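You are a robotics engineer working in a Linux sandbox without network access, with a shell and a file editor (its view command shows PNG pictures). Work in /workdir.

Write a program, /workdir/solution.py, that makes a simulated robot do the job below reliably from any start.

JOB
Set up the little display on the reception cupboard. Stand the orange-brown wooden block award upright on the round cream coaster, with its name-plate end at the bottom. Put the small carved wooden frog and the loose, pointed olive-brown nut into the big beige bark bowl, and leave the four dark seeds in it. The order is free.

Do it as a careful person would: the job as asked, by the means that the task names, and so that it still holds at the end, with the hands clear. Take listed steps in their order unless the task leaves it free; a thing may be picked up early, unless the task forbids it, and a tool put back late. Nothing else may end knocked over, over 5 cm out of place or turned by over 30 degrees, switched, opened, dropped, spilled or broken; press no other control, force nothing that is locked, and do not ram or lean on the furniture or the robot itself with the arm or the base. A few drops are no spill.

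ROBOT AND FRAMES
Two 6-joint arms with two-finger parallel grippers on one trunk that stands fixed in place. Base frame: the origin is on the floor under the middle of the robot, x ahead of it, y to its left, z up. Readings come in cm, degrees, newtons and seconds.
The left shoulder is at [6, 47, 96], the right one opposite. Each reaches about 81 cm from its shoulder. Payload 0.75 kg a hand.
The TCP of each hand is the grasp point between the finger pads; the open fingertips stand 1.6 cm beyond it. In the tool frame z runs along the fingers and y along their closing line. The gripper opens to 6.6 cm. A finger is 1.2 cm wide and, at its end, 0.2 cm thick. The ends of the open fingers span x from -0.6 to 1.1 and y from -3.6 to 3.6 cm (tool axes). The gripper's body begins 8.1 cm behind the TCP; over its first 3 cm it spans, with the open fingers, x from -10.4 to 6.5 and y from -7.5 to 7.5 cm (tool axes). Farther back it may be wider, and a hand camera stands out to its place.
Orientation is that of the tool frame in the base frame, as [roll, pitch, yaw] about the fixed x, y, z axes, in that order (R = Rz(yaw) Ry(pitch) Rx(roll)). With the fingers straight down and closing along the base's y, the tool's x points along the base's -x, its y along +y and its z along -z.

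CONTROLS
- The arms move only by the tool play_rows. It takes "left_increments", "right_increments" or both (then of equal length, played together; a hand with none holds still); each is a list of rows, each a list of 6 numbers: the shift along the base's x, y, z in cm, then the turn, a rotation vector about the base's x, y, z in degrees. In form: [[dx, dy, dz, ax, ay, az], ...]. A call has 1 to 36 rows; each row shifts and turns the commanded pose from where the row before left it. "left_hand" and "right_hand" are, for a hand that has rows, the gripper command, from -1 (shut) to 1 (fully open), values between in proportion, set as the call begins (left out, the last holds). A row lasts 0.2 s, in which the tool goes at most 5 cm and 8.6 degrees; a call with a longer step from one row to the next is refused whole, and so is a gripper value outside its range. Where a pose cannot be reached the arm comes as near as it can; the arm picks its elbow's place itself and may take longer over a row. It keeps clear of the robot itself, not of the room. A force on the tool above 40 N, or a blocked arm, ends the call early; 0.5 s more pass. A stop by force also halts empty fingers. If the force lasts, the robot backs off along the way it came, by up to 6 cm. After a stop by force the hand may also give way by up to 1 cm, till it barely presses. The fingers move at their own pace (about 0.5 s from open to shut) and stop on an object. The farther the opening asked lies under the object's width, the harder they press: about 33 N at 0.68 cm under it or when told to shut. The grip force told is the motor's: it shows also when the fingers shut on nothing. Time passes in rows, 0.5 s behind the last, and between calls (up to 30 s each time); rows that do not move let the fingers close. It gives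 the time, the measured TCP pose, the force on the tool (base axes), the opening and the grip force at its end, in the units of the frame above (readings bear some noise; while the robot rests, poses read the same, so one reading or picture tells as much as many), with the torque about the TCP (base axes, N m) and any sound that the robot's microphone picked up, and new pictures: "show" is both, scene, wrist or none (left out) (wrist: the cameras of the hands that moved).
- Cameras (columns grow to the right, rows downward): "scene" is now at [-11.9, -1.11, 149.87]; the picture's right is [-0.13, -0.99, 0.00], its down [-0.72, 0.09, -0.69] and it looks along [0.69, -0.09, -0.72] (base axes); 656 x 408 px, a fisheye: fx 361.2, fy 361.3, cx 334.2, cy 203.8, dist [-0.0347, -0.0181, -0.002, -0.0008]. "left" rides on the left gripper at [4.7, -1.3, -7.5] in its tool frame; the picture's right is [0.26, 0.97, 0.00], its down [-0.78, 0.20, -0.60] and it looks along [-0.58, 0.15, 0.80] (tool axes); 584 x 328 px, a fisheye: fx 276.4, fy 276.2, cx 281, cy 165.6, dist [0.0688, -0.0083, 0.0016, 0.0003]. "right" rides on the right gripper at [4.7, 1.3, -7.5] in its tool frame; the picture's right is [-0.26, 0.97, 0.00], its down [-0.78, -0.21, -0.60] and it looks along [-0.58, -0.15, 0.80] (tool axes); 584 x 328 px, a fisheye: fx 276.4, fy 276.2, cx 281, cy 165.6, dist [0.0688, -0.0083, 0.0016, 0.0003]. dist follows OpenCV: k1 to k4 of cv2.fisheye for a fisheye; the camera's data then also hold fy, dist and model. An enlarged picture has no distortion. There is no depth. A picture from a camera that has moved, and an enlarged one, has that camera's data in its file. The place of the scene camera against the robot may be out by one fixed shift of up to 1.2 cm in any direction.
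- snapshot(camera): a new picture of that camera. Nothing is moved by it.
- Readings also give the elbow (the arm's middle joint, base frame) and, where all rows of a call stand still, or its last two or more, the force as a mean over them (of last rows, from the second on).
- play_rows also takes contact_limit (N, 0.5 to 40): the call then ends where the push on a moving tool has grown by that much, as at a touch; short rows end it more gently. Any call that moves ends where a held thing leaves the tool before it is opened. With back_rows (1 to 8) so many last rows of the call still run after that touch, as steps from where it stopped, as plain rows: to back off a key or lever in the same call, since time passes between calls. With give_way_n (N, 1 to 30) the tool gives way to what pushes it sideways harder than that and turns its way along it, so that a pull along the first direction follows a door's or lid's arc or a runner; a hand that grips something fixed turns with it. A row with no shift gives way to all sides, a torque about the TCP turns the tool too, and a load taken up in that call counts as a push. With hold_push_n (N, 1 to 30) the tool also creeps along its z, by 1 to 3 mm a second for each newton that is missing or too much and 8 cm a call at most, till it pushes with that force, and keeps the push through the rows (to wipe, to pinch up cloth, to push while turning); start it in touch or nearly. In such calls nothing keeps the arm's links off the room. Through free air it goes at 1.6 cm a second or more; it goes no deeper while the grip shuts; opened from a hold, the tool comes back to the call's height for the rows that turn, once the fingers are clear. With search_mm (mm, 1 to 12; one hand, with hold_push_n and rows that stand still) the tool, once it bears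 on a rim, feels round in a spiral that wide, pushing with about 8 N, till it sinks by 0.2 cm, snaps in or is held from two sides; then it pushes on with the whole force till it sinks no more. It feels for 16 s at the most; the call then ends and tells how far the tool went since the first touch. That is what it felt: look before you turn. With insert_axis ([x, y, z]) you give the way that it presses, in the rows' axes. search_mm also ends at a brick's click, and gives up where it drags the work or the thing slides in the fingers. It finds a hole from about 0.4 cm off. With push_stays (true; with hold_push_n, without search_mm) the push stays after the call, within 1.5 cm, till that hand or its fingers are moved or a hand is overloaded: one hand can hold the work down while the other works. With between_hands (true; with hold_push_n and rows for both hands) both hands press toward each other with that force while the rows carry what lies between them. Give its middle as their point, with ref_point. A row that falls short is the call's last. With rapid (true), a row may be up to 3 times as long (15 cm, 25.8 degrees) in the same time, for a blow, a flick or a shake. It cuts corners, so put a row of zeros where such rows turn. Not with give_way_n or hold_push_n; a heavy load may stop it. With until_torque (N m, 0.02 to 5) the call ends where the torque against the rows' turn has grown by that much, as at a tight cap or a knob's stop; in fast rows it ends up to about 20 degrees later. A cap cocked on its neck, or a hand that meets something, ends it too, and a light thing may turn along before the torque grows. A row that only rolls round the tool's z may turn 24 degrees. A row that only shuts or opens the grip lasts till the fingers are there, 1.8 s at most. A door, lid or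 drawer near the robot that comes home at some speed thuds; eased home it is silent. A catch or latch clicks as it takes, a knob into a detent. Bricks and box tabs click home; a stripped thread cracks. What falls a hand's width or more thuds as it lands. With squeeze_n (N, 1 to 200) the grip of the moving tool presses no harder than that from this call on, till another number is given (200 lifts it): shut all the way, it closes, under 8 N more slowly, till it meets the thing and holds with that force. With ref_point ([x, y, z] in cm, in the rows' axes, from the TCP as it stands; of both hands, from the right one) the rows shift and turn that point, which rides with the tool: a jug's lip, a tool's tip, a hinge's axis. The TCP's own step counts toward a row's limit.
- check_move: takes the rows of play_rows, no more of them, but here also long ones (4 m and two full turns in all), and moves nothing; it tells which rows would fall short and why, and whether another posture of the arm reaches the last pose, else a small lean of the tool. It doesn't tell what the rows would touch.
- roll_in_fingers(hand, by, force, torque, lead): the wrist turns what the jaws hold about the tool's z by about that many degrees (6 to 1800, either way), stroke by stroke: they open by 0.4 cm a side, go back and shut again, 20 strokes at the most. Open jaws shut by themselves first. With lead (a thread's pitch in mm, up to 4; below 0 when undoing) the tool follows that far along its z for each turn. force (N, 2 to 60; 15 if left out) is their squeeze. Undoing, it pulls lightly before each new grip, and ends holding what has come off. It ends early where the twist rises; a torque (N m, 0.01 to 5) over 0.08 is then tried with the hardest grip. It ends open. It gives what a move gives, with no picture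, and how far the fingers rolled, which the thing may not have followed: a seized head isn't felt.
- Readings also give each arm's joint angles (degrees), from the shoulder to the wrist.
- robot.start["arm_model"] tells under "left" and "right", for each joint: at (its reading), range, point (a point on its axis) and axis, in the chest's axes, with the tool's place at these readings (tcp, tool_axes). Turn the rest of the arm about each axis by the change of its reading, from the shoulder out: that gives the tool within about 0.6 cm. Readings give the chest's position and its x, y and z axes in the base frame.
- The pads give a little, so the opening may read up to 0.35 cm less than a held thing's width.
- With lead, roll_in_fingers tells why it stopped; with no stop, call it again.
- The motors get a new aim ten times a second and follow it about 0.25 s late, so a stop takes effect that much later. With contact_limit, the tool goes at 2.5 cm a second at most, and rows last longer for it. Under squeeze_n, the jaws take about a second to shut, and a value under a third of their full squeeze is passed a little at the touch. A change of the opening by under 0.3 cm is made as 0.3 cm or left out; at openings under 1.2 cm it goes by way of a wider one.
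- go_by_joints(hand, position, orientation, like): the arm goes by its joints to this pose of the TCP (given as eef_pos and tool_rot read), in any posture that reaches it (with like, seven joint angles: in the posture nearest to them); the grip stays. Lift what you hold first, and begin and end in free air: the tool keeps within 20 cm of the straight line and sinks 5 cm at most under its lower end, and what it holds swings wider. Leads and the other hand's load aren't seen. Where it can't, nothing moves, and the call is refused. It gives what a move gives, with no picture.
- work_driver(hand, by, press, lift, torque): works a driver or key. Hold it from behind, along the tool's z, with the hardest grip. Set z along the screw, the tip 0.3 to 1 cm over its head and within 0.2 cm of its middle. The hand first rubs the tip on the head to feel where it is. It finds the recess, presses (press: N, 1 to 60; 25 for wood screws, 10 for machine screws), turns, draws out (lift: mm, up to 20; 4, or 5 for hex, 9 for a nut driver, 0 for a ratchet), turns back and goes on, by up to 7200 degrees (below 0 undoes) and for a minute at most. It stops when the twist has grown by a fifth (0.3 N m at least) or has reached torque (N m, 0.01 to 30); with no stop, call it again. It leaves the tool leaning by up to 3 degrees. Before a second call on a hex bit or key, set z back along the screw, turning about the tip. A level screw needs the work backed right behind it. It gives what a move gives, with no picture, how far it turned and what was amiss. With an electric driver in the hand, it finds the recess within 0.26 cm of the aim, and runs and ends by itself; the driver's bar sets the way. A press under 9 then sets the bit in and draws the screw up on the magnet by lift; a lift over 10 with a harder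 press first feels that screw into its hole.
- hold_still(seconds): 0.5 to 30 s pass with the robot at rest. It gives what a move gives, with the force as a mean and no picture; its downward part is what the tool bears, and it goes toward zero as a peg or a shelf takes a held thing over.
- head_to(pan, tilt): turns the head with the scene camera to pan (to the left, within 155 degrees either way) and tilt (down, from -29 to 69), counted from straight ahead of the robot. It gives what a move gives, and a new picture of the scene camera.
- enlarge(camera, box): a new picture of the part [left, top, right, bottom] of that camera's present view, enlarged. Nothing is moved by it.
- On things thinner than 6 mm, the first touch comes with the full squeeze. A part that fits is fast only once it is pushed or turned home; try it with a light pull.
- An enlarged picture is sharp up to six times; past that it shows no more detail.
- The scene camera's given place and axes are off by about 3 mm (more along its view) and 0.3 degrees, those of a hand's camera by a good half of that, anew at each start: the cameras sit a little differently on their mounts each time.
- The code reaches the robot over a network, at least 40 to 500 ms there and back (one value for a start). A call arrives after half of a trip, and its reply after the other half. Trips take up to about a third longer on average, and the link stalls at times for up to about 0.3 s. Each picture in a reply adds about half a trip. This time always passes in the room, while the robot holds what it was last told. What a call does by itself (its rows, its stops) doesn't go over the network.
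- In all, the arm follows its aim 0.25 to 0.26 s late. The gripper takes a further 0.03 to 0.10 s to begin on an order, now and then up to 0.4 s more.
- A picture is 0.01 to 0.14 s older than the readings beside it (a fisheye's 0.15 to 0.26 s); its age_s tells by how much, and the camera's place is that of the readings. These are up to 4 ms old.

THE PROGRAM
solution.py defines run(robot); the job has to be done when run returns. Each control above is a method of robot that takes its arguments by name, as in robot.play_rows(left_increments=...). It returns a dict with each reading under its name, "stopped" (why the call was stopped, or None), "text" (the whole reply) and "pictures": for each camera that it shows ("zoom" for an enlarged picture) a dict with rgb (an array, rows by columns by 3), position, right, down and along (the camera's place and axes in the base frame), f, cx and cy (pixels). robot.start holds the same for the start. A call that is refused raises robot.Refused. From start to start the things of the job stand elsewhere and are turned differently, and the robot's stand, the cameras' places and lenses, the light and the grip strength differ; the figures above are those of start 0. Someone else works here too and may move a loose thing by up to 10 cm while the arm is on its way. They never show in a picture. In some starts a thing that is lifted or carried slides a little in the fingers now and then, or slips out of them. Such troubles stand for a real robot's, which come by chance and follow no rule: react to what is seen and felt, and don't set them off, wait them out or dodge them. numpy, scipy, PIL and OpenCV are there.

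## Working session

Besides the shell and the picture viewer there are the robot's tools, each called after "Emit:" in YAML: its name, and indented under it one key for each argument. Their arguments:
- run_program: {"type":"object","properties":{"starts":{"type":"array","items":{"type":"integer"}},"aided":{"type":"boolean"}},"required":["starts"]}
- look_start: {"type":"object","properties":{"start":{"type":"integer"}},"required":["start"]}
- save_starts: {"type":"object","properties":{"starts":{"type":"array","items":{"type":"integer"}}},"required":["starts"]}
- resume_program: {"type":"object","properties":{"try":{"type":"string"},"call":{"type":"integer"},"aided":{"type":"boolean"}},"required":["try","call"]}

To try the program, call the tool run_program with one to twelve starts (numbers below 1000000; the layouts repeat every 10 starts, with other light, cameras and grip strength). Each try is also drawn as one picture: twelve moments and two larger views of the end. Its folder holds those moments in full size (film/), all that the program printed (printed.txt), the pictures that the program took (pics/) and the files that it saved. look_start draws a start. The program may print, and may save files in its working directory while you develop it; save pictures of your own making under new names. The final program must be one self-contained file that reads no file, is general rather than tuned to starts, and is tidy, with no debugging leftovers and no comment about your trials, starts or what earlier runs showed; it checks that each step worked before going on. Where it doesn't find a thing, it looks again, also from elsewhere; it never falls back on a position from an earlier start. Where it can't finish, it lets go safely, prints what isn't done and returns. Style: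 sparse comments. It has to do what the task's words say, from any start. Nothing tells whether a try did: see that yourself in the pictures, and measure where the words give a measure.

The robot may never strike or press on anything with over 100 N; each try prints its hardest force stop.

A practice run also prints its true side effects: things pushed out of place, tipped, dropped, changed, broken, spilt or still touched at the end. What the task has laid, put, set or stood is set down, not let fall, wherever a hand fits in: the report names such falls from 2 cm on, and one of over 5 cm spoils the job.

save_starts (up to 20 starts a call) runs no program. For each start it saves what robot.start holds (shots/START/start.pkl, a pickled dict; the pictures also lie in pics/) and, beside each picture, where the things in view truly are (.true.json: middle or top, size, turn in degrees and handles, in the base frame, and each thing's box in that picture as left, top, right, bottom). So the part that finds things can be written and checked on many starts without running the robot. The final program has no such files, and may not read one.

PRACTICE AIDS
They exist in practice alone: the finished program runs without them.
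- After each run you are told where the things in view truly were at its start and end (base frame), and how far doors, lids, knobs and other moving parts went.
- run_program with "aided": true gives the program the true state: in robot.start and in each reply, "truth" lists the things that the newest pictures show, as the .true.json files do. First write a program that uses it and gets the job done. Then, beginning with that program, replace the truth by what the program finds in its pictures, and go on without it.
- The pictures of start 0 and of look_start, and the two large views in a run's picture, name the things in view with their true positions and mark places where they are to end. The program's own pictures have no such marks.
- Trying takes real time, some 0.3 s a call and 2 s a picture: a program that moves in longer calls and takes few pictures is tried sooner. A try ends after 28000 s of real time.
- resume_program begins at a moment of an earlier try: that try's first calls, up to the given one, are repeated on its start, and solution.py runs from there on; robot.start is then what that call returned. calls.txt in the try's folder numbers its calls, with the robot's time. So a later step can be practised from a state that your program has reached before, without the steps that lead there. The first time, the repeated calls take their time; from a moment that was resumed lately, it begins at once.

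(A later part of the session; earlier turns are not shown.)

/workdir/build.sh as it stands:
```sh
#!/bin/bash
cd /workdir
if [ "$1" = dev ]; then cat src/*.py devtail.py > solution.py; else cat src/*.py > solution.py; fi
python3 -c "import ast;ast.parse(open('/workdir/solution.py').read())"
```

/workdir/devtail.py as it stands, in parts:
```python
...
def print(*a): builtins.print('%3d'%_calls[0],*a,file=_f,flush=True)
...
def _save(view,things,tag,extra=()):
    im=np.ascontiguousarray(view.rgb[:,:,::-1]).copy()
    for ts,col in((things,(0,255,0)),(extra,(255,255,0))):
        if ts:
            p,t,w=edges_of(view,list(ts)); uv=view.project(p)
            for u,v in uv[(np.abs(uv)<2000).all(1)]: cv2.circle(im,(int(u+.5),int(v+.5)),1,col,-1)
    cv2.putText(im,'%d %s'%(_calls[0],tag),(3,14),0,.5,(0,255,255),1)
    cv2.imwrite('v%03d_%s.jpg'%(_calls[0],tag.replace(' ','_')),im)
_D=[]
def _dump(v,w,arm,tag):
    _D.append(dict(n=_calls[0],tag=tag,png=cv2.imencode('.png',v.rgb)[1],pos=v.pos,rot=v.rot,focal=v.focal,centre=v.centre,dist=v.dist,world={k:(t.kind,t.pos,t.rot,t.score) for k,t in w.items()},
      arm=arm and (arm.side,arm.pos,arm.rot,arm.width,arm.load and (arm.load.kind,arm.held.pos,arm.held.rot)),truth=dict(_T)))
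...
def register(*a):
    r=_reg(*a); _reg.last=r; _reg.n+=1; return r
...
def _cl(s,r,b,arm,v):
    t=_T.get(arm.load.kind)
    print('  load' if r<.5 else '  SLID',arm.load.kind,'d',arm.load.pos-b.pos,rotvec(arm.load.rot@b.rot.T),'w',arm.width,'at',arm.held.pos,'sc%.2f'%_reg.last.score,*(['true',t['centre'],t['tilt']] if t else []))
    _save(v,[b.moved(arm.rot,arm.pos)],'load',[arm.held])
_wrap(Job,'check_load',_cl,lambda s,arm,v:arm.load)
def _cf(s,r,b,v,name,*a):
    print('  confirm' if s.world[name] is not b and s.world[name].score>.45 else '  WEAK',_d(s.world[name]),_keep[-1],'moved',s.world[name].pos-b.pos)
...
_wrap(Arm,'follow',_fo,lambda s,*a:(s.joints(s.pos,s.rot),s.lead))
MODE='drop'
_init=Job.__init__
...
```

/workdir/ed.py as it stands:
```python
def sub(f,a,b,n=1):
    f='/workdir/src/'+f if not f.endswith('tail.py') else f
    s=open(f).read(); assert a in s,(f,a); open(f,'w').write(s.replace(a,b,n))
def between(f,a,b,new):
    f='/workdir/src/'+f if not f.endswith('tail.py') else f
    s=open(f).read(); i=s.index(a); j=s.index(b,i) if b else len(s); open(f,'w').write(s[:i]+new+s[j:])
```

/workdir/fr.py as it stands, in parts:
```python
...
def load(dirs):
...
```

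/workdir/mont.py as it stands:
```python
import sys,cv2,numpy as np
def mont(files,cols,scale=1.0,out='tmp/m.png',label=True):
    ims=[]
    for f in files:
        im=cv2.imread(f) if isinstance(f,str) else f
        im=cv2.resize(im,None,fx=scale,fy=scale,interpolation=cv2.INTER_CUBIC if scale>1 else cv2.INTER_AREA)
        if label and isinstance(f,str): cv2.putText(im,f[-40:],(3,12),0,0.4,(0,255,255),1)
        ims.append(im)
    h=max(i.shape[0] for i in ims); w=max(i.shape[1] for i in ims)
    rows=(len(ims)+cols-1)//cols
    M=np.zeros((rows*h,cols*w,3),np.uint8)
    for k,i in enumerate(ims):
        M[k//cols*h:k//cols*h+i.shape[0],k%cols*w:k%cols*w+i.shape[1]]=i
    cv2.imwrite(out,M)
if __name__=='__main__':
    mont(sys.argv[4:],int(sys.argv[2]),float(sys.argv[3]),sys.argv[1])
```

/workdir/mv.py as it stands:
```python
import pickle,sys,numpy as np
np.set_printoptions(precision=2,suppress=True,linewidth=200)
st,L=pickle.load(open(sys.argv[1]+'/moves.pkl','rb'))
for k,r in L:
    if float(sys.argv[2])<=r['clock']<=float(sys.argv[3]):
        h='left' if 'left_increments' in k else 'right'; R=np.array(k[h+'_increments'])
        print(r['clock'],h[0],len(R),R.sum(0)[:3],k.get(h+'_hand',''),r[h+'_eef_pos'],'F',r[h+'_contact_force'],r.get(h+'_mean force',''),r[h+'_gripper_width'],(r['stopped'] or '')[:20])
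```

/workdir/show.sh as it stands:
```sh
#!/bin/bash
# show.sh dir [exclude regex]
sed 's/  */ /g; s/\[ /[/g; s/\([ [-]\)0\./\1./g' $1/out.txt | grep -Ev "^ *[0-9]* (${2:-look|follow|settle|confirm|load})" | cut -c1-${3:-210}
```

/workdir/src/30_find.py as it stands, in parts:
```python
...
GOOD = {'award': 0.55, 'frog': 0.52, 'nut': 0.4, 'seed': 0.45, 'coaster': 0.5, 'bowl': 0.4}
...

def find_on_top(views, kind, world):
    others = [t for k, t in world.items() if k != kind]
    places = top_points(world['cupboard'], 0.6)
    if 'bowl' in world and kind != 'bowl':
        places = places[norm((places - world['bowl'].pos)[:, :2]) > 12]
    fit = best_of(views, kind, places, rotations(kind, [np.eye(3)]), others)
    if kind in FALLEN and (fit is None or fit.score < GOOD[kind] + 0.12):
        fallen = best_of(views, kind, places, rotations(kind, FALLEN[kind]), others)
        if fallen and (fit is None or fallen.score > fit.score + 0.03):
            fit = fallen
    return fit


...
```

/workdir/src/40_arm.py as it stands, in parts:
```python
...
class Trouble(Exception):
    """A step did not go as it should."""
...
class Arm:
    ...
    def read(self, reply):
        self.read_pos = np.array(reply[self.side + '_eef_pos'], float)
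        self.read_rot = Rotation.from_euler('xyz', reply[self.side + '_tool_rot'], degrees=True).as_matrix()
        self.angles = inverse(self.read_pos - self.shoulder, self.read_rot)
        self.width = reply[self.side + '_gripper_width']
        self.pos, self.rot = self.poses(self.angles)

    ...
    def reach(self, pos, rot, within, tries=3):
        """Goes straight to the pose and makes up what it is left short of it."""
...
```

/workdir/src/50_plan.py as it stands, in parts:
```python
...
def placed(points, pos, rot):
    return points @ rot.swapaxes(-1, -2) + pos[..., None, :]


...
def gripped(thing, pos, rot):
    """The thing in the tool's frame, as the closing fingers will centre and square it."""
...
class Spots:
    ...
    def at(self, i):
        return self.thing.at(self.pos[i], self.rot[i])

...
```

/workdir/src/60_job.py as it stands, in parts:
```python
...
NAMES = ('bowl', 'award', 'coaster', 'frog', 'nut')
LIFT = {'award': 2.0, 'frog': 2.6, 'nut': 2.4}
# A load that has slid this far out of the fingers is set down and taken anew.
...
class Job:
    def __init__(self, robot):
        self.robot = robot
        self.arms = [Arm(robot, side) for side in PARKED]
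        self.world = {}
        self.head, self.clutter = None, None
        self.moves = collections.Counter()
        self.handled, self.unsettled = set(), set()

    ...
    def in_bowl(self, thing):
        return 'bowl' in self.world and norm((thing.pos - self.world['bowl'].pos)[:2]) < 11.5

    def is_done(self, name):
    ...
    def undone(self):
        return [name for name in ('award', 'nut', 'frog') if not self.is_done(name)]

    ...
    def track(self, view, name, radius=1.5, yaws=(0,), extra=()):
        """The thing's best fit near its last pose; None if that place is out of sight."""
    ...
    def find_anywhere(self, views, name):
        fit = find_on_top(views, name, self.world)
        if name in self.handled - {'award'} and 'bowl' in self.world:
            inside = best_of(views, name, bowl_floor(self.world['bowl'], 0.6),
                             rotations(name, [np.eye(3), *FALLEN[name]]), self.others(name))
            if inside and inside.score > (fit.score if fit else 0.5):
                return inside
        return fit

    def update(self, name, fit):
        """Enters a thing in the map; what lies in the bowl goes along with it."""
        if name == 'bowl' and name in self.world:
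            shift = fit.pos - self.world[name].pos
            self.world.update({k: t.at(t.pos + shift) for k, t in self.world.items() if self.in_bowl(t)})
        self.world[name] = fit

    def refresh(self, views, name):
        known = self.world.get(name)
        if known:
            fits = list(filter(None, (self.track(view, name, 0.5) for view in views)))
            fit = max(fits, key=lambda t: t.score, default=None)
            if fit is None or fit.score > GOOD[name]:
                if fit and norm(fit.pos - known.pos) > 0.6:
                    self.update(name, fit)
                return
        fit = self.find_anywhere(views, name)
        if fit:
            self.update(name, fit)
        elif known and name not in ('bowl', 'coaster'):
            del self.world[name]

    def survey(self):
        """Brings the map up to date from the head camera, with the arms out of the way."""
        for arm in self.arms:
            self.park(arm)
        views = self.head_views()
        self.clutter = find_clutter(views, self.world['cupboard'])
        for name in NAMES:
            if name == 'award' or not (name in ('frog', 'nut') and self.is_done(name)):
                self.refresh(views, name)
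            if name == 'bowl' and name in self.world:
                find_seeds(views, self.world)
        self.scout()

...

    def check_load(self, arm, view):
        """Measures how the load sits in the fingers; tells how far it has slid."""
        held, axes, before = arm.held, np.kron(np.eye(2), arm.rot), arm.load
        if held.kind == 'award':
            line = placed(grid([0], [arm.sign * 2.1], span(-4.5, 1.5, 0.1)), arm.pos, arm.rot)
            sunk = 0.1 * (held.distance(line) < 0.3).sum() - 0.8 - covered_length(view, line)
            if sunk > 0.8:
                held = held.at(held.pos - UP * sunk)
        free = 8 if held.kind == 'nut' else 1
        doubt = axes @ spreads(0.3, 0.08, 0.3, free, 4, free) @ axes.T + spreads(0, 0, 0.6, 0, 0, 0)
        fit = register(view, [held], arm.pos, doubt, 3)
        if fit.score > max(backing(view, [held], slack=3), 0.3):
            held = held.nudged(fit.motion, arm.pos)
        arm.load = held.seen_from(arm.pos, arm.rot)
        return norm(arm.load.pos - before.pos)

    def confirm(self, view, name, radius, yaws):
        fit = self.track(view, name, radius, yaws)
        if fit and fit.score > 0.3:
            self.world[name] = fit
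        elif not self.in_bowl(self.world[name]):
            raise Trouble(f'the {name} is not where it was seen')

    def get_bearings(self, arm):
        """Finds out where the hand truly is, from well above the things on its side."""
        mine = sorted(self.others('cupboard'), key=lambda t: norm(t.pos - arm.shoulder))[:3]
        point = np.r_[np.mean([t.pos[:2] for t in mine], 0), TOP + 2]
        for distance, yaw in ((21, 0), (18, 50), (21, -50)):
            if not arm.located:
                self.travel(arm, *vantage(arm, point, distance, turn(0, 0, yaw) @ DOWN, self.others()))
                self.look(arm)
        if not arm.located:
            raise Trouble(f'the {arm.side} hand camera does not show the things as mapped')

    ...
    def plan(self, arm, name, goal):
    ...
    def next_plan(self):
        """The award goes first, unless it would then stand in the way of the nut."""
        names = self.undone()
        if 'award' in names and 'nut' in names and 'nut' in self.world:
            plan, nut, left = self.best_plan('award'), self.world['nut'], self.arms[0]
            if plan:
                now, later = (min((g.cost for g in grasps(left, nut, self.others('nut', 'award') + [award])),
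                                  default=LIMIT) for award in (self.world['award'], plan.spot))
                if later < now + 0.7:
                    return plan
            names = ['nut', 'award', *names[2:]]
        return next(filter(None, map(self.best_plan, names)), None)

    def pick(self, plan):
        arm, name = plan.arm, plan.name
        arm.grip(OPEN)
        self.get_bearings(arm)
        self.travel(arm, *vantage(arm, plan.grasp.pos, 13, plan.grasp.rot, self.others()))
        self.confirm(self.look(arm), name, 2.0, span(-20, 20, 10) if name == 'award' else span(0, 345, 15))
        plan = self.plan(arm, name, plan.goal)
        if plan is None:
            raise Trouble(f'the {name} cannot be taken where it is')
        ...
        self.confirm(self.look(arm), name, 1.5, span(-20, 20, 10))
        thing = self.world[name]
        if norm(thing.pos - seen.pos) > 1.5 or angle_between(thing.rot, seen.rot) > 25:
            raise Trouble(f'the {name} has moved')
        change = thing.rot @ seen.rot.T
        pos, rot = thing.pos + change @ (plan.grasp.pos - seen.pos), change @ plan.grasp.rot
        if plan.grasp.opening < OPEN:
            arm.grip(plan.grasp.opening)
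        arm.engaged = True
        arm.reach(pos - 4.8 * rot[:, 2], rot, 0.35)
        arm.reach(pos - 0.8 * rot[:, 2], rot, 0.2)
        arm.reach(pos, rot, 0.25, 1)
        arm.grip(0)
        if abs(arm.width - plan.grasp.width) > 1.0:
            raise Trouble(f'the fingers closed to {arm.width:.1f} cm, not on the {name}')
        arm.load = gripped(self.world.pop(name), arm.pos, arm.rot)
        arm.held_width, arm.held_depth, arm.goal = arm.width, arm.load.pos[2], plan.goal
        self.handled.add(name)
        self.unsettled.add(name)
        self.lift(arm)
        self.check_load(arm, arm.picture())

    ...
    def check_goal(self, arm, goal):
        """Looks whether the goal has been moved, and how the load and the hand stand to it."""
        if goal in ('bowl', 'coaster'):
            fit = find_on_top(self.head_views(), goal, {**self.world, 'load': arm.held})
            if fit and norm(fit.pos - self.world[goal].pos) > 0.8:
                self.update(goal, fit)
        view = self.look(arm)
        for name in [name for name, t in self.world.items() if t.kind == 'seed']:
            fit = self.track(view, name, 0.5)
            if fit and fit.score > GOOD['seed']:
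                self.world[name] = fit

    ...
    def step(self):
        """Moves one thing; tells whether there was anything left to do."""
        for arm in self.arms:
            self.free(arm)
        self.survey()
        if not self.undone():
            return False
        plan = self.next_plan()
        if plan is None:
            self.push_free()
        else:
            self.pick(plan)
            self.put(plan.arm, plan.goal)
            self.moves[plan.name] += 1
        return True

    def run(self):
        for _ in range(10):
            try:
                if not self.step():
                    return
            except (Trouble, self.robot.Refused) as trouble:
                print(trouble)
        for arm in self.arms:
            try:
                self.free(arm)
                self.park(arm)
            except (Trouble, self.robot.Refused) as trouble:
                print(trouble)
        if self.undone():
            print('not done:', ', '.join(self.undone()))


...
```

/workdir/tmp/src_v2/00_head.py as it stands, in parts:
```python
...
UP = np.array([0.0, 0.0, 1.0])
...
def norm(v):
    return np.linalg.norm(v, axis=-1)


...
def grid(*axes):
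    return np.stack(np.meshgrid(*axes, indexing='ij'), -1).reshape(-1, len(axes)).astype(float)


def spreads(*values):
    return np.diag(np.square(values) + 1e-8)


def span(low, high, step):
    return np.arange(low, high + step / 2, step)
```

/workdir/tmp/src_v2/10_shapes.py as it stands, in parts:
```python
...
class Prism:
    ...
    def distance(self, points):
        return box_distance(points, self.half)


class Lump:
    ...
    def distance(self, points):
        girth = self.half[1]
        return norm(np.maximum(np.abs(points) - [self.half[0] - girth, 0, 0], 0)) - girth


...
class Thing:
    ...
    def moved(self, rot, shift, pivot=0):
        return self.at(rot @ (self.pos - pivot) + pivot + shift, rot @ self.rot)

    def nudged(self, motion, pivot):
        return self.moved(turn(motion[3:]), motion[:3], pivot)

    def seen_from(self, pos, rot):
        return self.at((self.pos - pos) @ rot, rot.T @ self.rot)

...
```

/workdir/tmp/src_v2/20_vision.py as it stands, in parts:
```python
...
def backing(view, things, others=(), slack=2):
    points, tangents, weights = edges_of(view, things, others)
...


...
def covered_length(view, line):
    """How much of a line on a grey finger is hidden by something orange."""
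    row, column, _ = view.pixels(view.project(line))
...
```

```bash
cd /workdir && for d in runs/017_*; do echo == $d; ./show.sh $d "look|follow|settle|confirm|load|shut|lower" 150 | sed 's/seeds.*//' | awk '/DEV DROP/{p=1} p' ; done
```

```text
== runs/017_start30
189 DEV DROP nut [52.1 -2.5 81.5] r 12.3
191 the nut slipped out of the fingers
211 SURVEY t=391 nut [48. 28.7 71.2] y24 s0.49 
211 PLAN right frog bowl c2.1 g0.8 lean-16 tilt6 o5.1 [57.2 -20.2 73.7]
223 SLID frog d [.7 -.2 .5] [. -1.5 -.5] w 2.3 at [43.7 -25.5 74.7] sc0.54 true [44.1, -26.0, 72.6] 4
228 SLID frog d [.1 -.1 .9] [.3 -2.2 -.4] w 2.3 at [55.7 -34.6 75.2] sc0.57 true [56.0, -34.7, 73.9] 2
232 DEV DROP frog [56. -25.8 82.3] r 12.2
236 SLID frog d [-.3 .1 -.7] [-.1 -1.1 .4] w 2.3 at [56.6 -20.7 82.6] sc0.63 true [57.3, -20.4, 79.9] 4
246 SLID frog d [-. .1 .7] [-.3 -2.4 .6] w 2.3 at [57.5 -20.7 81.3] sc0.61 true [58.0, -20.7, 79.9] 4
260 SURVEY t=485 nut [51.8 -13.4 72.4] y-97 s0.52 tilt180 
260 PLAN right nut bowl c1.7 g1.0 lean0 tilt0 o5.4 [50.2 -13.7 72.4]
263 WEAK nut [51.8 -13.4 72.4] y-97 s0.52 tilt180 ('nut', .15) moved [. . .]
265 WEAK nut [51.8 -13.4 72.4] y-97 s0.52 tilt180 ('nut', .06) moved [. . .]
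271 the fingers closed to .0 cm, not on the nut
276 SURVEY t=515 
276 PLAN right nut bowl c1.8 g1.1 lean0 tilt0 o5.4 [50.2 -13.7 72.4]
279 WEAK nut [51.8 -13.4 72.4] y-97 s0.52 tilt180 ('nut', .13) moved [. . .]
281 WEAK nut [51.8 -13.4 72.4] y-97 s0.52 tilt180 ('nut', .08) moved [. . .]
287 the fingers closed to .0 cm, not on the nut
292 SURVEY t=544 
292 PLAN right nut bowl c1.8 g1.1 lean0 tilt0 o5.4 [50.2 -13.7 72.4]
295 WEAK nut [51.8 -13.4 72.4] y-97 s0.52 tilt180 ('nut', .12) moved [. . .]
297 WEAK nut [51.8 -13.4 72.4] y-97 s0.52 tilt180 ('nut', .08) moved [. . .]
303 the fingers closed to .0 cm, not on the nut
308 SURVEY t=574 
308 PLAN right nut bowl c1.8 g1.2 lean0 tilt0 o5.4 [50.2 -13.7 72.4]
311 WEAK nut [51.8 -13.4 72.4] y-97 s0.52 tilt180 ('nut', .13) moved [. . .]
313 WEAK nut [51.8 -13.4 72.4] y-97 s0.52 tilt180 ('nut', .08) moved [. . .]
319 the fingers closed to .0 cm, not on the nut
322 not done: nut
322 END clock 604 cpu 126
== runs/017_start31
110 DEV DROP nut [50.8 -3.3 80.4] r 13.8
112 the nut slipped out of the fingers
117 SURVEY t=217 nut [61.9 -2.8 71.2] y18 s0.65 
117 PLAN right frog bowl c1.1 g0.0 lean0 tilt0 o5.1 [52.9 -23.4 73.7]
135 DEV DROP frog [53.7 -29.2 82.9] r 12.4
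137 the frog slipped out of the fingers
142 SURVEY t=267 frog [45. -30.7 71.2] y-14 s0.77 tilt90 
142 the nut can neither be taken nor pushed free
144 SURVEY t=267 
144 SHOVE frog [45. -30.7 71.2] y-14 s0.77 tilt90 from [41.1 -26.4 72.8] to [45.2 -31.3 72.8] z [.1 .1 -1. ]
146 SHOVE frog [45.1 -30.8 71.2] y-15 s0.77 tilt90 from [41.1 -26.4 72.8] to [45.3 -31.4 72.8] z [.1 .1 -1. ]
157 SURVEY t=300 frog [48.7 -33.3 71.2] y-13 s0.74 tilt90 
157 the nut can neither be taken nor pushed free
159 SURVEY t=300 
159 SHOVE frog [48.7 -33.3 71.2] y-13 s0.74 tilt90 from [44.1 -29.7 72.8] to [49. -33.9 72.8] z [.1 .1 -1. ]
161 SHOVE frog [48.7 -33.3 71.2] y-13 s0.78 tilt90 from [44.1 -29.7 72.8] to [49.1 -33.9 72.8] z [.1 .1 -1. ]
173 SURVEY t=334 frog [52.4 -34.5 71.2] y-12 s0.77 tilt90 
173 PLAN right frog right c4.2 g3.0 lean-16 tilt-6 o6.6 [46.7 -34.3 71.2]
217 SURVEY t=416 coaster [37.5 20.4 70.3] y-0 s0.51 
217 PLAN left award coaster c0.0 g0.0 lean0 tilt0 o6.6 [37.5 20.4 76.8]
247 not done: nut, frog
247 END clock 463 cpu 101
== runs/017_start33
144 DEV DROP nut [49.5 -5.3 80.8] r 12.6
148 SLID nut d [.6 . .9] [2.2 .6 2.2] w 1.99 at [53. -10.5 79.5] sc0.56 true [53.6, -10.5, 78.8] 91
163 WEAK nut [53. -10.3 72.4] y-121 s0.77 ('nut', .1) moved [. . .]
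166 SURVEY t=264 
166 PLAN right frog bowl c1.8 g0.1 lean0 tilt0 o5.1 [52.1 -24.3 73.7]
186 DEV DROP frog [52.9 -30.6 81.9] r 13.3
188 the frog slipped out of the fingers
193 SURVEY t=325 frog [58.5 -33.6 71.2] y-165 s0.65 tilt90 
193 SHOVE frog [58.5 -33.6 71.2] y-165 s0.65 tilt90 from [53. -32.5 72.5] to [59.1 -34.7 72.5] z [.3 .4 -.8]
195 SHOVE frog [58.7 -33.7 71.2] y-170 s0.65 tilt90 from [53.3 -32.6 72.5] to [59.4 -34.8 72.5] z [.3 .4 -.8]
206 SURVEY t=364 frog [63.5 -34.3 71.2] y-171 s0.71 tilt90 
206 PLAN right frog right c6.2 g4.9 lean32 tilt-5 o6.6 [46.4 -34.4 71.2]
246 SURVEY t=435 
246 PLAN right frog bowl c3.1 g0.2 lean16 tilt0 o6.6 [53.8 -23.3 72.4]
254 STOP 463.4 stopped in row 7 (right hand): the force on the tool passed its limit at 44 N (the reading
254 the right arm was stopped: stopped in row 7 (right hand): the force on the tool passed its limit at 44 N (the readings are from after the stop); t
259 SURVEY t=470 frog [43.2 -32.2 72.5] y-115 s0.65 
259 PLAN right frog bowl c1.3 g0.0 lean0 tilt0 o5.1 [53. -23.8 73.7]
270 STOP 505.4 stopped in row 6 (right hand): the force on the tool passed its limit at 44 N (the reading
270 the right arm was stopped: stopped in row 6 (right hand): the force on the tool passed its limit at 44 N (the readings are from after the stop); t
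275 SURVEY t=513 frog [43.6 -32.1 72.5] y-114 s0.65 
275 PLAN right frog bowl c1.2 g0.0 lean0 tilt0 o5.1 [53. -23.8 73.7]
278 WEAK frog [43.9 -31.5 72.5] y-115 s0.42 ('frog', .42) moved [.2 .6 . ]
286 STOP 542.6 stopped in row 4 (right hand): the force on the tool passed its limit at 43 N (the reading
286 the right arm was stopped: stopped in row 4 (right hand): the force on the tool passed its limit at 43 N (the readings are from after the stop); t
289 not done: frog
289 END clock 550 cpu 139
== runs/017_start35
157 DEV DROP frog [56.5 -34.5 81. ] r 13.5
159 the frog slipped out of the fingers
164 SURVEY t=328 frog [57. -41.9 71.2] y102 s0.77 tilt90 
164 PLAN right frog right c0.5 g0.0 lean0 tilt0 o6.6 [47.1 -37.2 71.2]
175 SLID frog d [.4 -.1 -1. ] [.2 -2.8 -.1] w 4.9 at [56.6 -41.9 74.7] sc0.62 true [56.7, -41.6, 74.6] 90
193 SURVEY t=401 
193 PLAN right frog bowl c3.2 g0.5 lean-16 tilt0 o6.6 [55.8 -26.9 72.4]
232 SURVEY t=479 
232 END clock 479 cpu 111
== runs/017_start37
 99 DEV DROP nut [43.7 -10.1 80.9] r 11.9
101 the nut slipped out of the fingers
106 SURVEY t=192 nut [46.9 -21.7 72.4] y-97 s0.77 
106 PLAN right nut bowl c3.9 g3.5 lean16 tilt6 o6.0 [50.9 -25.2 72.4]
109 WEAK nut [46.9 -21.7 72.4] y-97 s0.77 ('nut', .3) moved [. . .]
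111 WEAK nut [46.9 -21.4 72.4] y-81 s0.37 ('nut', .37) moved [-. .4 -. ]
119 SLID nut d [.4 -. -.4] [3.2 .4 -1.3] w 2.64 at [47.2 -21.5 74. ] sc0.58 true [47.7, -21.4, 73.6] 2
138 WEAK nut [51. -25.1 72.4] y-95 s0.41 ('nut', .41) moved [.1 .1 . ]
141 SURVEY t=245 
141 PLAN right frog bowl c2.0 g0.0 lean8 tilt-0 o5.1 [46.5 -17.5 73.7]
156 SLID frog d [-. . 2.3] [-.1 .7 .3] w 2.28 at [47.7 -35.1 73. ] sc0.79 true [48.4, -35.1, 72.6] 3
176 SURVEY t=310 
176 PLAN right frog bowl c2.2 g0.0 lean0 tilt0 o5.1 [46.5 -17.5 73.7]
188 SLID frog d [.8 . -.7] [-. 2. .4] w 2.28 at [46.3 -34.3 75.9] sc0.55 true [46.9, -34.4, 75.1] 0
189 STOP 350.3 stopped in row 7 (right hand): the held thing left the tool; the commanded pose is now the
189 the frog slipped out of the fingers
194 SURVEY t=357 frog [45.9 -34.7 72.5] y34 s0.71 
194 PLAN right frog bowl c2.2 g0.0 lean0 tilt0 o5.1 [46.5 -17.5 73.7]
206 SLID frog d [-.1 -. -1. ] [.1 4.7 -.2] w 2.28 at [47.4 -34.2 76.1] sc0.46 true [47.0, -34.8, 75.1] 0
210 SLID frog d [.2 -. .5] [.1 5.5 -.1] w 2.28 at [53.6 -34.9 81.6] sc0.59 true [53.5, -35.6, 80.4] 3
210 DEV DROP frog [53.6 -34.9 81.6] r 17.4
212 the frog slipped out of the fingers
217 SURVEY t=408 frog [49.3 -34.1 71.2] y37 s0.76 tilt90 
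217 PLAN right frog right c1.8 g1.6 lean-16 tilt0 o6.6 [43.6 -34.8 71.2]
254 SURVEY t=477 
254 PLAN right frog bowl c3.0 g0.3 lean-16 tilt0 o6.6 [47.1 -18.3 72.4]
270 STOP 512.5 stopped in row 6 (right hand): the held thing left the tool; the commanded pose is now the
270 the frog slipped out of the fingers
275 SURVEY t=520 frog [43.2 -33.2 71.2] y71 s0.83 tilt90 
275 PLAN right frog bowl c3.0 g0.3 lean-16 tilt0 o6.6 [47.1 -18.3 72.4]
313 END clock 595 cpu 177
== runs/017_start38
105 DEV DROP nut [44.4 -15.5 81.5] r 13.1
107 the nut slipped out of the fingers
112 SURVEY t=190 nut [54.8 -14.2 72.4] y-157 s0.50 tilt180 
112 PLAN right nut bowl c3.1 g2.7 lean-16 tilt6 o4.6 [55.5 -13.8 72.4]
115 WEAK nut [54.8 -14.2 72.4] y-157 s0.50 tilt180 ('nut', .04) moved [. . .]
117 WEAK nut [54.8 -14.2 72.4] y-157 s0.50 tilt180 ('nut', .0) moved [. . .]
122 the fingers closed to .0 cm, not on the nut
127 SURVEY t=220 
127 PLAN right nut bowl c3.1 g2.7 lean-16 tilt6 o4.6 [55.5 -13.8 72.4]
130 WEAK nut [54.8 -14.2 72.4] y-157 s0.50 tilt180 ('nut', .11) moved [. . .]
132 WEAK nut [54.8 -14.2 72.4] y-157 s0.50 tilt180 ('nut', .0) moved [. . .]
138 the fingers closed to .0 cm, not on the nut
143 SURVEY t=251 
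143 PLAN right nut bowl c3.1 g2.7 lean-16 tilt6 o4.6 [55.5 -13.8 72.4]
146 WEAK nut [54.8 -14.2 72.4] y-157 s0.50 tilt180 ('nut', .06) moved [. . .]
148 WEAK nut [54.8 -14.2 72.4] y-157 s0.50 tilt180 ('nut', .03) moved [. . .]
154 the fingers closed to .0 cm, not on the nut
159 SURVEY t=281 
159 PLAN right nut bowl c3.1 g2.7 lean-16 tilt6 o4.6 [55.5 -13.8 72.4]
162 WEAK nut [54.8 -14.2 72.4] y-157 s0.50 tilt180 ('nut', .04) moved [. . .]
164 WEAK nut [54.8 -14.2 72.4] y-157 s0.50 tilt180 ('nut', .0) moved [. . .]
170 the fingers closed to .0 cm, not on the nut
175 SURVEY t=313 
175 PLAN right nut bowl c3.1 g2.7 lean-16 tilt6 o4.6 [55.5 -13.8 72.4]
178 WEAK nut [54.8 -14.2 72.4] y-157 s0.50 tilt180 ('nut', .03) moved [. . .]
180 WEAK nut [54.8 -14.2 72.4] y-157 s0.50 tilt180 ('nut', .0) moved [. . .]
185 the fingers closed to .0 cm, not on the nut
190 SURVEY t=342 
190 PLAN right nut bowl c3.1 g2.7 lean-16 tilt6 o4.6 [55.5 -13.8 72.4]
193 WEAK nut [54.8 -14.2 72.4] y-157 s0.50 tilt180 ('nut', .07) moved [. . .]
195 WEAK nut [54.8 -14.2 72.4] y-157 s0.50 tilt180 ('nut', .03) moved [. . .]
201 the fingers closed to .0 cm, not on the nut
206 SURVEY t=373 
206 PLAN right nut bowl c3.1 g2.7 lean-16 tilt6 o4.6 [55.5 -13.8 72.4]
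209 WEAK nut [54.8 -14.2 72.4] y-157 s0.50 tilt180 ('nut', .07) moved [. . .]
211 WEAK nut [54.8 -14.2 72.4] y-157 s0.50 tilt180 ('nut', .05) moved [. . .]
217 the fingers closed to .0 cm, not on the nut
220 not done: nut, frog
220 END clock 404 cpu 59
```

```bash
cd /workdir && ls runs/017_start33 | grep -E "v2[4-8]" | tr '\n' ' '; python3 mont.py tmp/m.png 3 0.75 runs/017_start30/v223_load.jpg runs/017_start30/v228_load.jpg runs/017_start37/v156_load.jpg runs/017_start37/v188_load.jpg runs/017_start37/v206_load.jpg runs/017_start33/v251_look.jpg runs/017_start33/v264_look.jpg runs/017_start38/v117_look.jpg runs/017_start30/v265_look.jpg; ./show.sh runs/017_start33 "xx" 170 | awk '$1>=236 && $1<=270'; python3 mv.py runs/017_start33 452 466
```

```text
v243_look.jpg v246_head0.jpg v246_head1.jpg v249_look.jpg v251_look.jpg v259_head0.jpg v259_head1.jpg v262_look.jpg v264_look.jpg v275_head0.jpg v275_head1.jpg v278_look.jpg v280_look.jpg 238 lower [.2 .1 -.2] calls 2 base z 70.39
243 look r sc0.63 n1 d [-.1 .2 . ] [.2 .1 -. ] cal [-.8 -.3 .3 2.4 -1.9 1.3 -1. .1 . ]
243 confirm frog [46.5 -34.5 71.2] y-116 s0.62 tilt90 ('frog', .62) moved [.2 -.1 -. ]
246 SURVEY t=435 seeds 4 [('b', .85), ('a', .8), ('c', .56), ('f', .87)]
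246 PLAN right frog bowl c3.1 g0.2 lean16 tilt0 o6.6 [53.8 -23.3 72.4]
248 follow r 3.5 err [-.4 -.3 -1.3] [-.6 1.4 -.1] dq [-.2 1.5 .5 -. -.4 -. ]
249 look r sc0.73 n1 d [-. -. -.] [.1 . .4] cal [-.9 -.3 .4 2.5 -2. 1.1 -1. .1 .1]
249 confirm frog [46.5 -34.5 71.2] y-116 s0.83 tilt90 ('frog', .83) moved [-. -. .]
251 look r sc0.65 n1 d [.6 -.5 .1] [-.4 -.6 -. ] cal [-.7 -.3 .3 2.4 -2. 1.4 -.9 -. . ]
251 confirm frog [46.5 -34.5 71.2] y-116 s0.84 tilt90 ('frog', .84) moved [-. . .]
253 follow r .9 err [.2 .2 1.1] [.2 -.2 .4] dq [.1 -1.4 -.1 .2 1.1 -.6]
254 STOP 463.4 stopped in row 7 (right hand): the force on the tool passed its limit at 44 N (the reading
254 the right arm was stopped: stopped in row 7 (right hand): the force on the tool passed its limit at 44 N (the readings are from after the stop); the commanded pose is
259 SURVEY t=470 frog [43.2 -32.2 72.5] y-115 s0.65 seeds 4 [('b', .85), ('a', .8), ('c', .73), ('f', .42)]
259 PLAN right frog bowl c1.3 g0.0 lean0 tilt0 o5.1 [53. -23.8 73.7]
261 follow r 3.5 err [-.3 -. -.9] [-.6 1.4 .2] dq [.2 1.4 -.1 -.1 .2 . ]
262 look r sc0.60 n1 d [-.4 .3 -. ] [.3 .3 .4] cal [-.7 -.3 .4 2.4 -2. 1.2 -.9 -. . ]
262 confirm frog [43.6 -31.3 72.5] y-116 s0.49 ('frog', .49) moved [.4 .8 . ]
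264 look r sc0.60 n1 d [-. -.1 -. ] [-.1 .1 -.1] cal [-.7 -.3 .4 2.4 -2. 1.1 -.9 -. . ]
264 confirm frog [43.6 -31.4 72.5] y-116 s0.52 ('frog', .52) moved [-. -.1 -. ]
267 follow r .9 err [.5 -. .9] [.6 -1.6 -.1] dq [-.3 -1.4 .5 -.2 -.8 .1]
268 follow r .3 err [.6 . .8] [.1 -1.1 -. ] dq [-.1 -1. -.4 -.5 .3 .2]
269 follow r .3 err [.7 . .8] [.3 -1.5 .5] dq [-.1 -1. -.3 -.6 -.2 -.2]
270 STOP 505.4 stopped in row 6 (right hand): the force on the tool passed its limit at 44 N (the reading
270 the right arm was stopped: stopped in row 6 (right hand): the force on the tool passed its limit at 44 N (the readings are from after the stop); the commanded pose is
456.6 r 5 [-0.64 -1.34 -5.81]  [46.96, -35.43, 78.57] F [2.8, 2.3, 4.6]  6.6 
459.3 r 6 [ 0.23  1.42 -1.5 ]  [46.86, -34.48, 76.89] F [-7.8, -2.8, 4.2]  6.6 
461.5 r 8 [-0.92 -1.35 -4.07]  [46.55, -35.18, 74.12] F [0.6, 2.8, 23.1]  6.6 
463.4 r 7 [-0.19 -0.21 -1.1 ]  [46.57, -35.14, 74.12] F [-0.8, -0.4, 3.5]  6.6 stopped in row 7 (ri
464.4 r 2 [0. 0. 0.] 1.0 [46.57, -35.14, 74.12] F [-1.4, -0.9, 3.2] [-1.53, -0.23, 3.69] 6.6 
```

View /workdir/tmp/m.png

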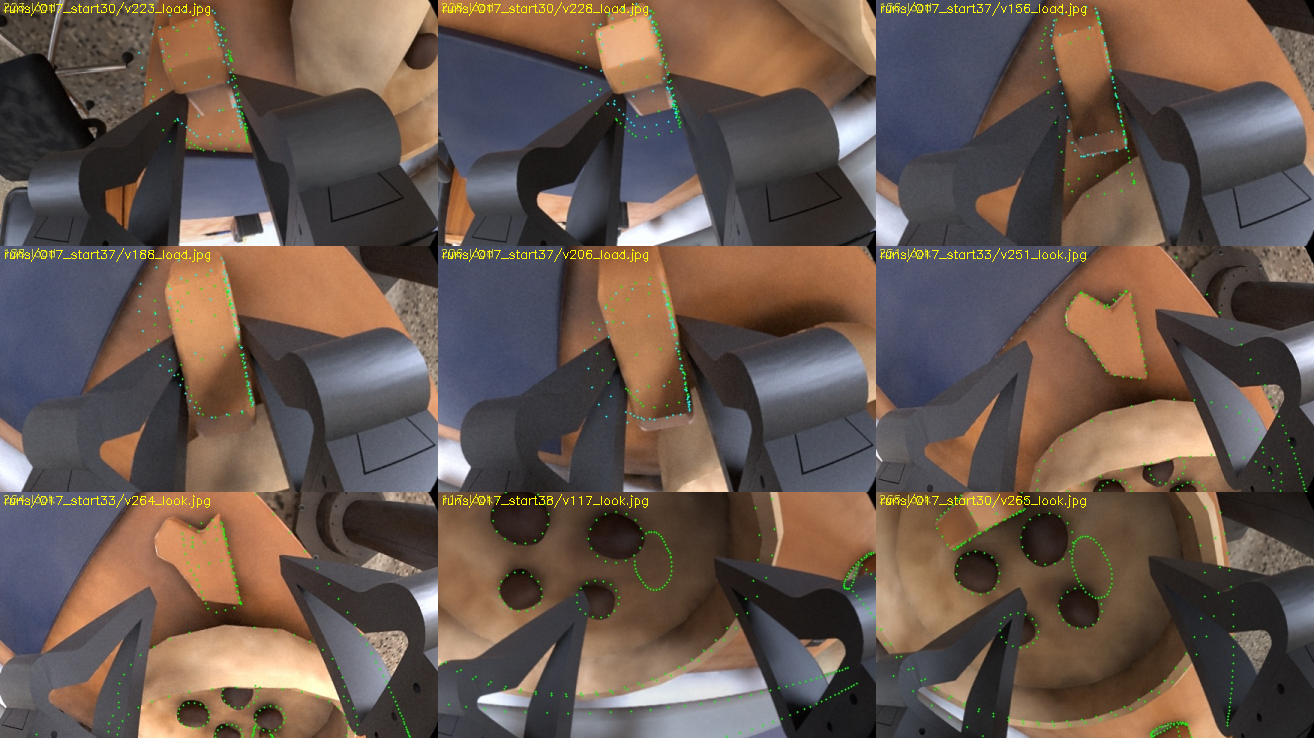

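```bash
cd /workdir && python3 - <<'E'
from ed import *
sub('30_find.py',"def find_on_top(views, kind, world):","def find_on_top(views, kind, world, touched=False):")
sub('30_find.py',"(fit is None or fit.score < GOOD[kind] + 0.12)","(touched or fit is None or fit.score < GOOD[kind] + 0.12)")
sub('60_job.py',"""        fit = find_on_top(views, name, self.world)
        if name in self.handled""","""        fit = find_on_top(views, name, self.world, name in self.handled)
        if name in self.handled""")
sub('60_job.py',"inside.score > (fit.score if fit else 0.5)","inside.score > max(fit.score if fit else 0, 0.58)")
between('60_job.py',"    def refresh(self","    def survey(self","""    def refresh(self, views, name):
        known, fit = self.world.get(name), None
        if known:
            fit = max(filter(None, (self.track(view, name, 0.5) for view in views)), key=lambda t: t.score, default=None)
            if fit is None:
                return
        if fit is None or fit.score < max(GOOD[name], (name in self.handled) * 0.8 * known.score):
            fit = self.find_anywhere(views, name)
        if fit is None:
            if name not in ('bowl', 'coaster'):
                self.world.pop(name, None)
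        elif not known or name in self.handled or norm(fit.pos - known.pos) > (0.6 if fit.score > 0.8 * known.score else 2):
            self.update(name, fit)

""")
E
sed -n '/def refresh/,/def survey/p' tmp/src_v2/60_job.py >/dev/null; grep -n "handled" src/60_job.py
```

```text
18:        self.handled, self.unsettled = set(), set()
70:        fit = find_on_top(views, name, self.world, name in self.handled)
71:        if name in self.handled - {'award'} and 'bowl' in self.world:
91:        if fit is None or fit.score < max(GOOD[name], (name in self.handled) * 0.8 * known.score):
96:        elif not known or name in self.handled or norm(fit.pos - known.pos) > (0.6 if fit.score > 0.8 * known.score else 2):
311:        self.handled.add(name)
```

```bash
cd /workdir && python3 - <<'E'
from ed import *
old=open('tmp/src_v2/60_job.py').read()
between('60_job.py',"    def refresh(self","    def survey(self",old[old.index("    def refresh(self"):old.index("    def survey(self")])
between('60_job.py',"    def update(self","    def refresh(self",'''    def update(self, name, fit):
        """Enters a thing in the map; a poor sighting of a goal does not displace a clear one close by."""
        known = self.world.get(name)
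        if known and name in GOALS:
            shift = fit.pos - known.pos
            if norm(shift) < (0.8 if fit.score > 0.8 * known.score else 2.0):
                return
            if name == 'bowl':
                self.world.update({k: t.at(t.pos + shift) for k, t in self.world.items() if self.in_bowl(t)})
        self.world[name] = fit

''')
sub('60_job.py',"name not in ('bowl', 'coaster'):\n            del","name not in GOALS:\n            del")
sub('60_job.py',"if goal in ('bowl', 'coaster'):","if goal in GOALS:")
sub('60_job.py',"if fit and norm(fit.pos - self.world[goal].pos) > 0.8:","if fit:")
sub('60_job.py',"LIFT = {","GOALS = ('bowl', 'coaster')\nLIFT = {")
between('60_job.py',"    def check_load(self","    def get_bearings",'''    def check_load(self, arm, view):
        """Measures how the load sits in the fingers; tells how far it has slid."""
        held, axes, before = arm.held, np.kron(np.eye(2), arm.rot), arm.load
        if held.kind == 'award':
            line = placed(grid([0], [arm.sign * 2.1], span(-4.5, 1.5, 0.1)), arm.pos, arm.rot)
            sunk = 0.1 * (held.distance(line) < 0.3).sum() - 0.8 - covered_length(view, line)
            if sunk > 0.8:
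                held = held.at(held.pos - UP * sunk)
        free, play = (8 if held.kind == 'nut' else 1), (0.2 if held.kind == 'frog' else 0.6)
        doubt = axes @ spreads(0.3, 0.08, 0.3, free, 4, free) @ axes.T + spreads(0, 0, play, 0, 0, 0)
        best, score = held, max(backing(view, [held], slack=3), 0.3)
        for sunk in span(0, 2.7, 0.9) if held.kind == 'frog' else [0]:
            guess = held.at(held.pos - UP * sunk)
            fit = register(view, [guess], arm.pos, doubt, 3)
            if fit.score - 0.08 * (sunk > 0) > score:
                best, score = guess.nudged(fit.motion, arm.pos), fit.score - 0.08 * (sunk > 0)
        arm.load = best.seen_from(arm.pos, arm.rot)
        return norm(arm.load.pos - before.pos)

    def confirm(self, view, name, radius, yaws):
        fit = self.track(view, name, radius, yaws)
        if fit and fit.score > 0.3:
            self.world[name] = fit
        elif not self.is_done(name):
            del self.world[name]
            raise Trouble(f'the {name} is not where it was seen')

''')
sub('60_job.py',"""        arm.engaged = True
        arm.reach(pos - 4.8 * rot[:, 2], rot, 0.35)
""","""        self.engage(arm, name)
        clear = 2.2 - ((thing.skin - pos) @ rot[:, 2]).min()
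        arm.reach(pos - min(clear, 4.8) * rot[:, 2], rot, 0.25)
""")
sub('60_job.py',"gripped(self.world.pop(name), arm.pos, arm.rot)","gripped(thing, arm.pos, arm.rot)")
sub('60_job.py',"""        self.handled.add(name)
        self.unsettled.add(name)
""","")
sub('60_job.py',"    def pick(self, plan):","""    def engage(self, arm, name):
        \"\"\"From here on the thing may be moved, so that it has to be found anew unless it is set down.\"\"\"
        arm.engaged = True
        del self.world[name]
        self.handled.add(name)
        self.unsettled.add(name)

    def pick(self, plan):""")
sub('60_job.py',"""        arm.engaged = True
        arm.reach(start, rot, 0.3)
        del self.world[name]
""","""        self.engage(arm, name)
        arm.reach(start, rot, 0.3)
""")
between('60_job.py',"        names = self.undone()\n        if 'award' in names","            plan, nut, left","""        names = sorted(self.undone(), key=lambda name: self.tries[name] // 4)
        if names[:2] == ['award', 'nut'] and 'nut' in self.world:
""")
sub('60_job.py',"            self.pick(plan)\n","            self.tries[plan.name] += 1\n            self.pick(plan)\n")
sub('60_job.py',"self.moves = collections.Counter()","self.tries, self.moves = collections.Counter(), collections.Counter()")
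between('60_job.py',"        for _ in range(10):\n            try:","        for arm in self.arms:\n            try:","""        troubles = collections.Counter()
        for _ in range(24):
            try:
                if not self.step():
                    return
            except (Trouble, self.robot.Refused) as trouble:
                print(trouble)
                troubles[str(trouble)] += 1
                if troubles[str(trouble)] > 6:
                    break
""")
sub('devtail.py',"MODE='drop'","MODE=''")
sub('devtail.py',"    _save(v,[b.moved(arm.rot,arm.pos)],'load',[arm.held])\n","    _save(v,[b.moved(arm.rot,arm.pos)],'load',[arm.held])\n    if b.kind=='frog': _dump(v,s.world,arm,'load'); _D[-1]['before']=(b.kind,b.pos,b.rot)\n")
E
./build.sh dev
```

```text
(no output)
```

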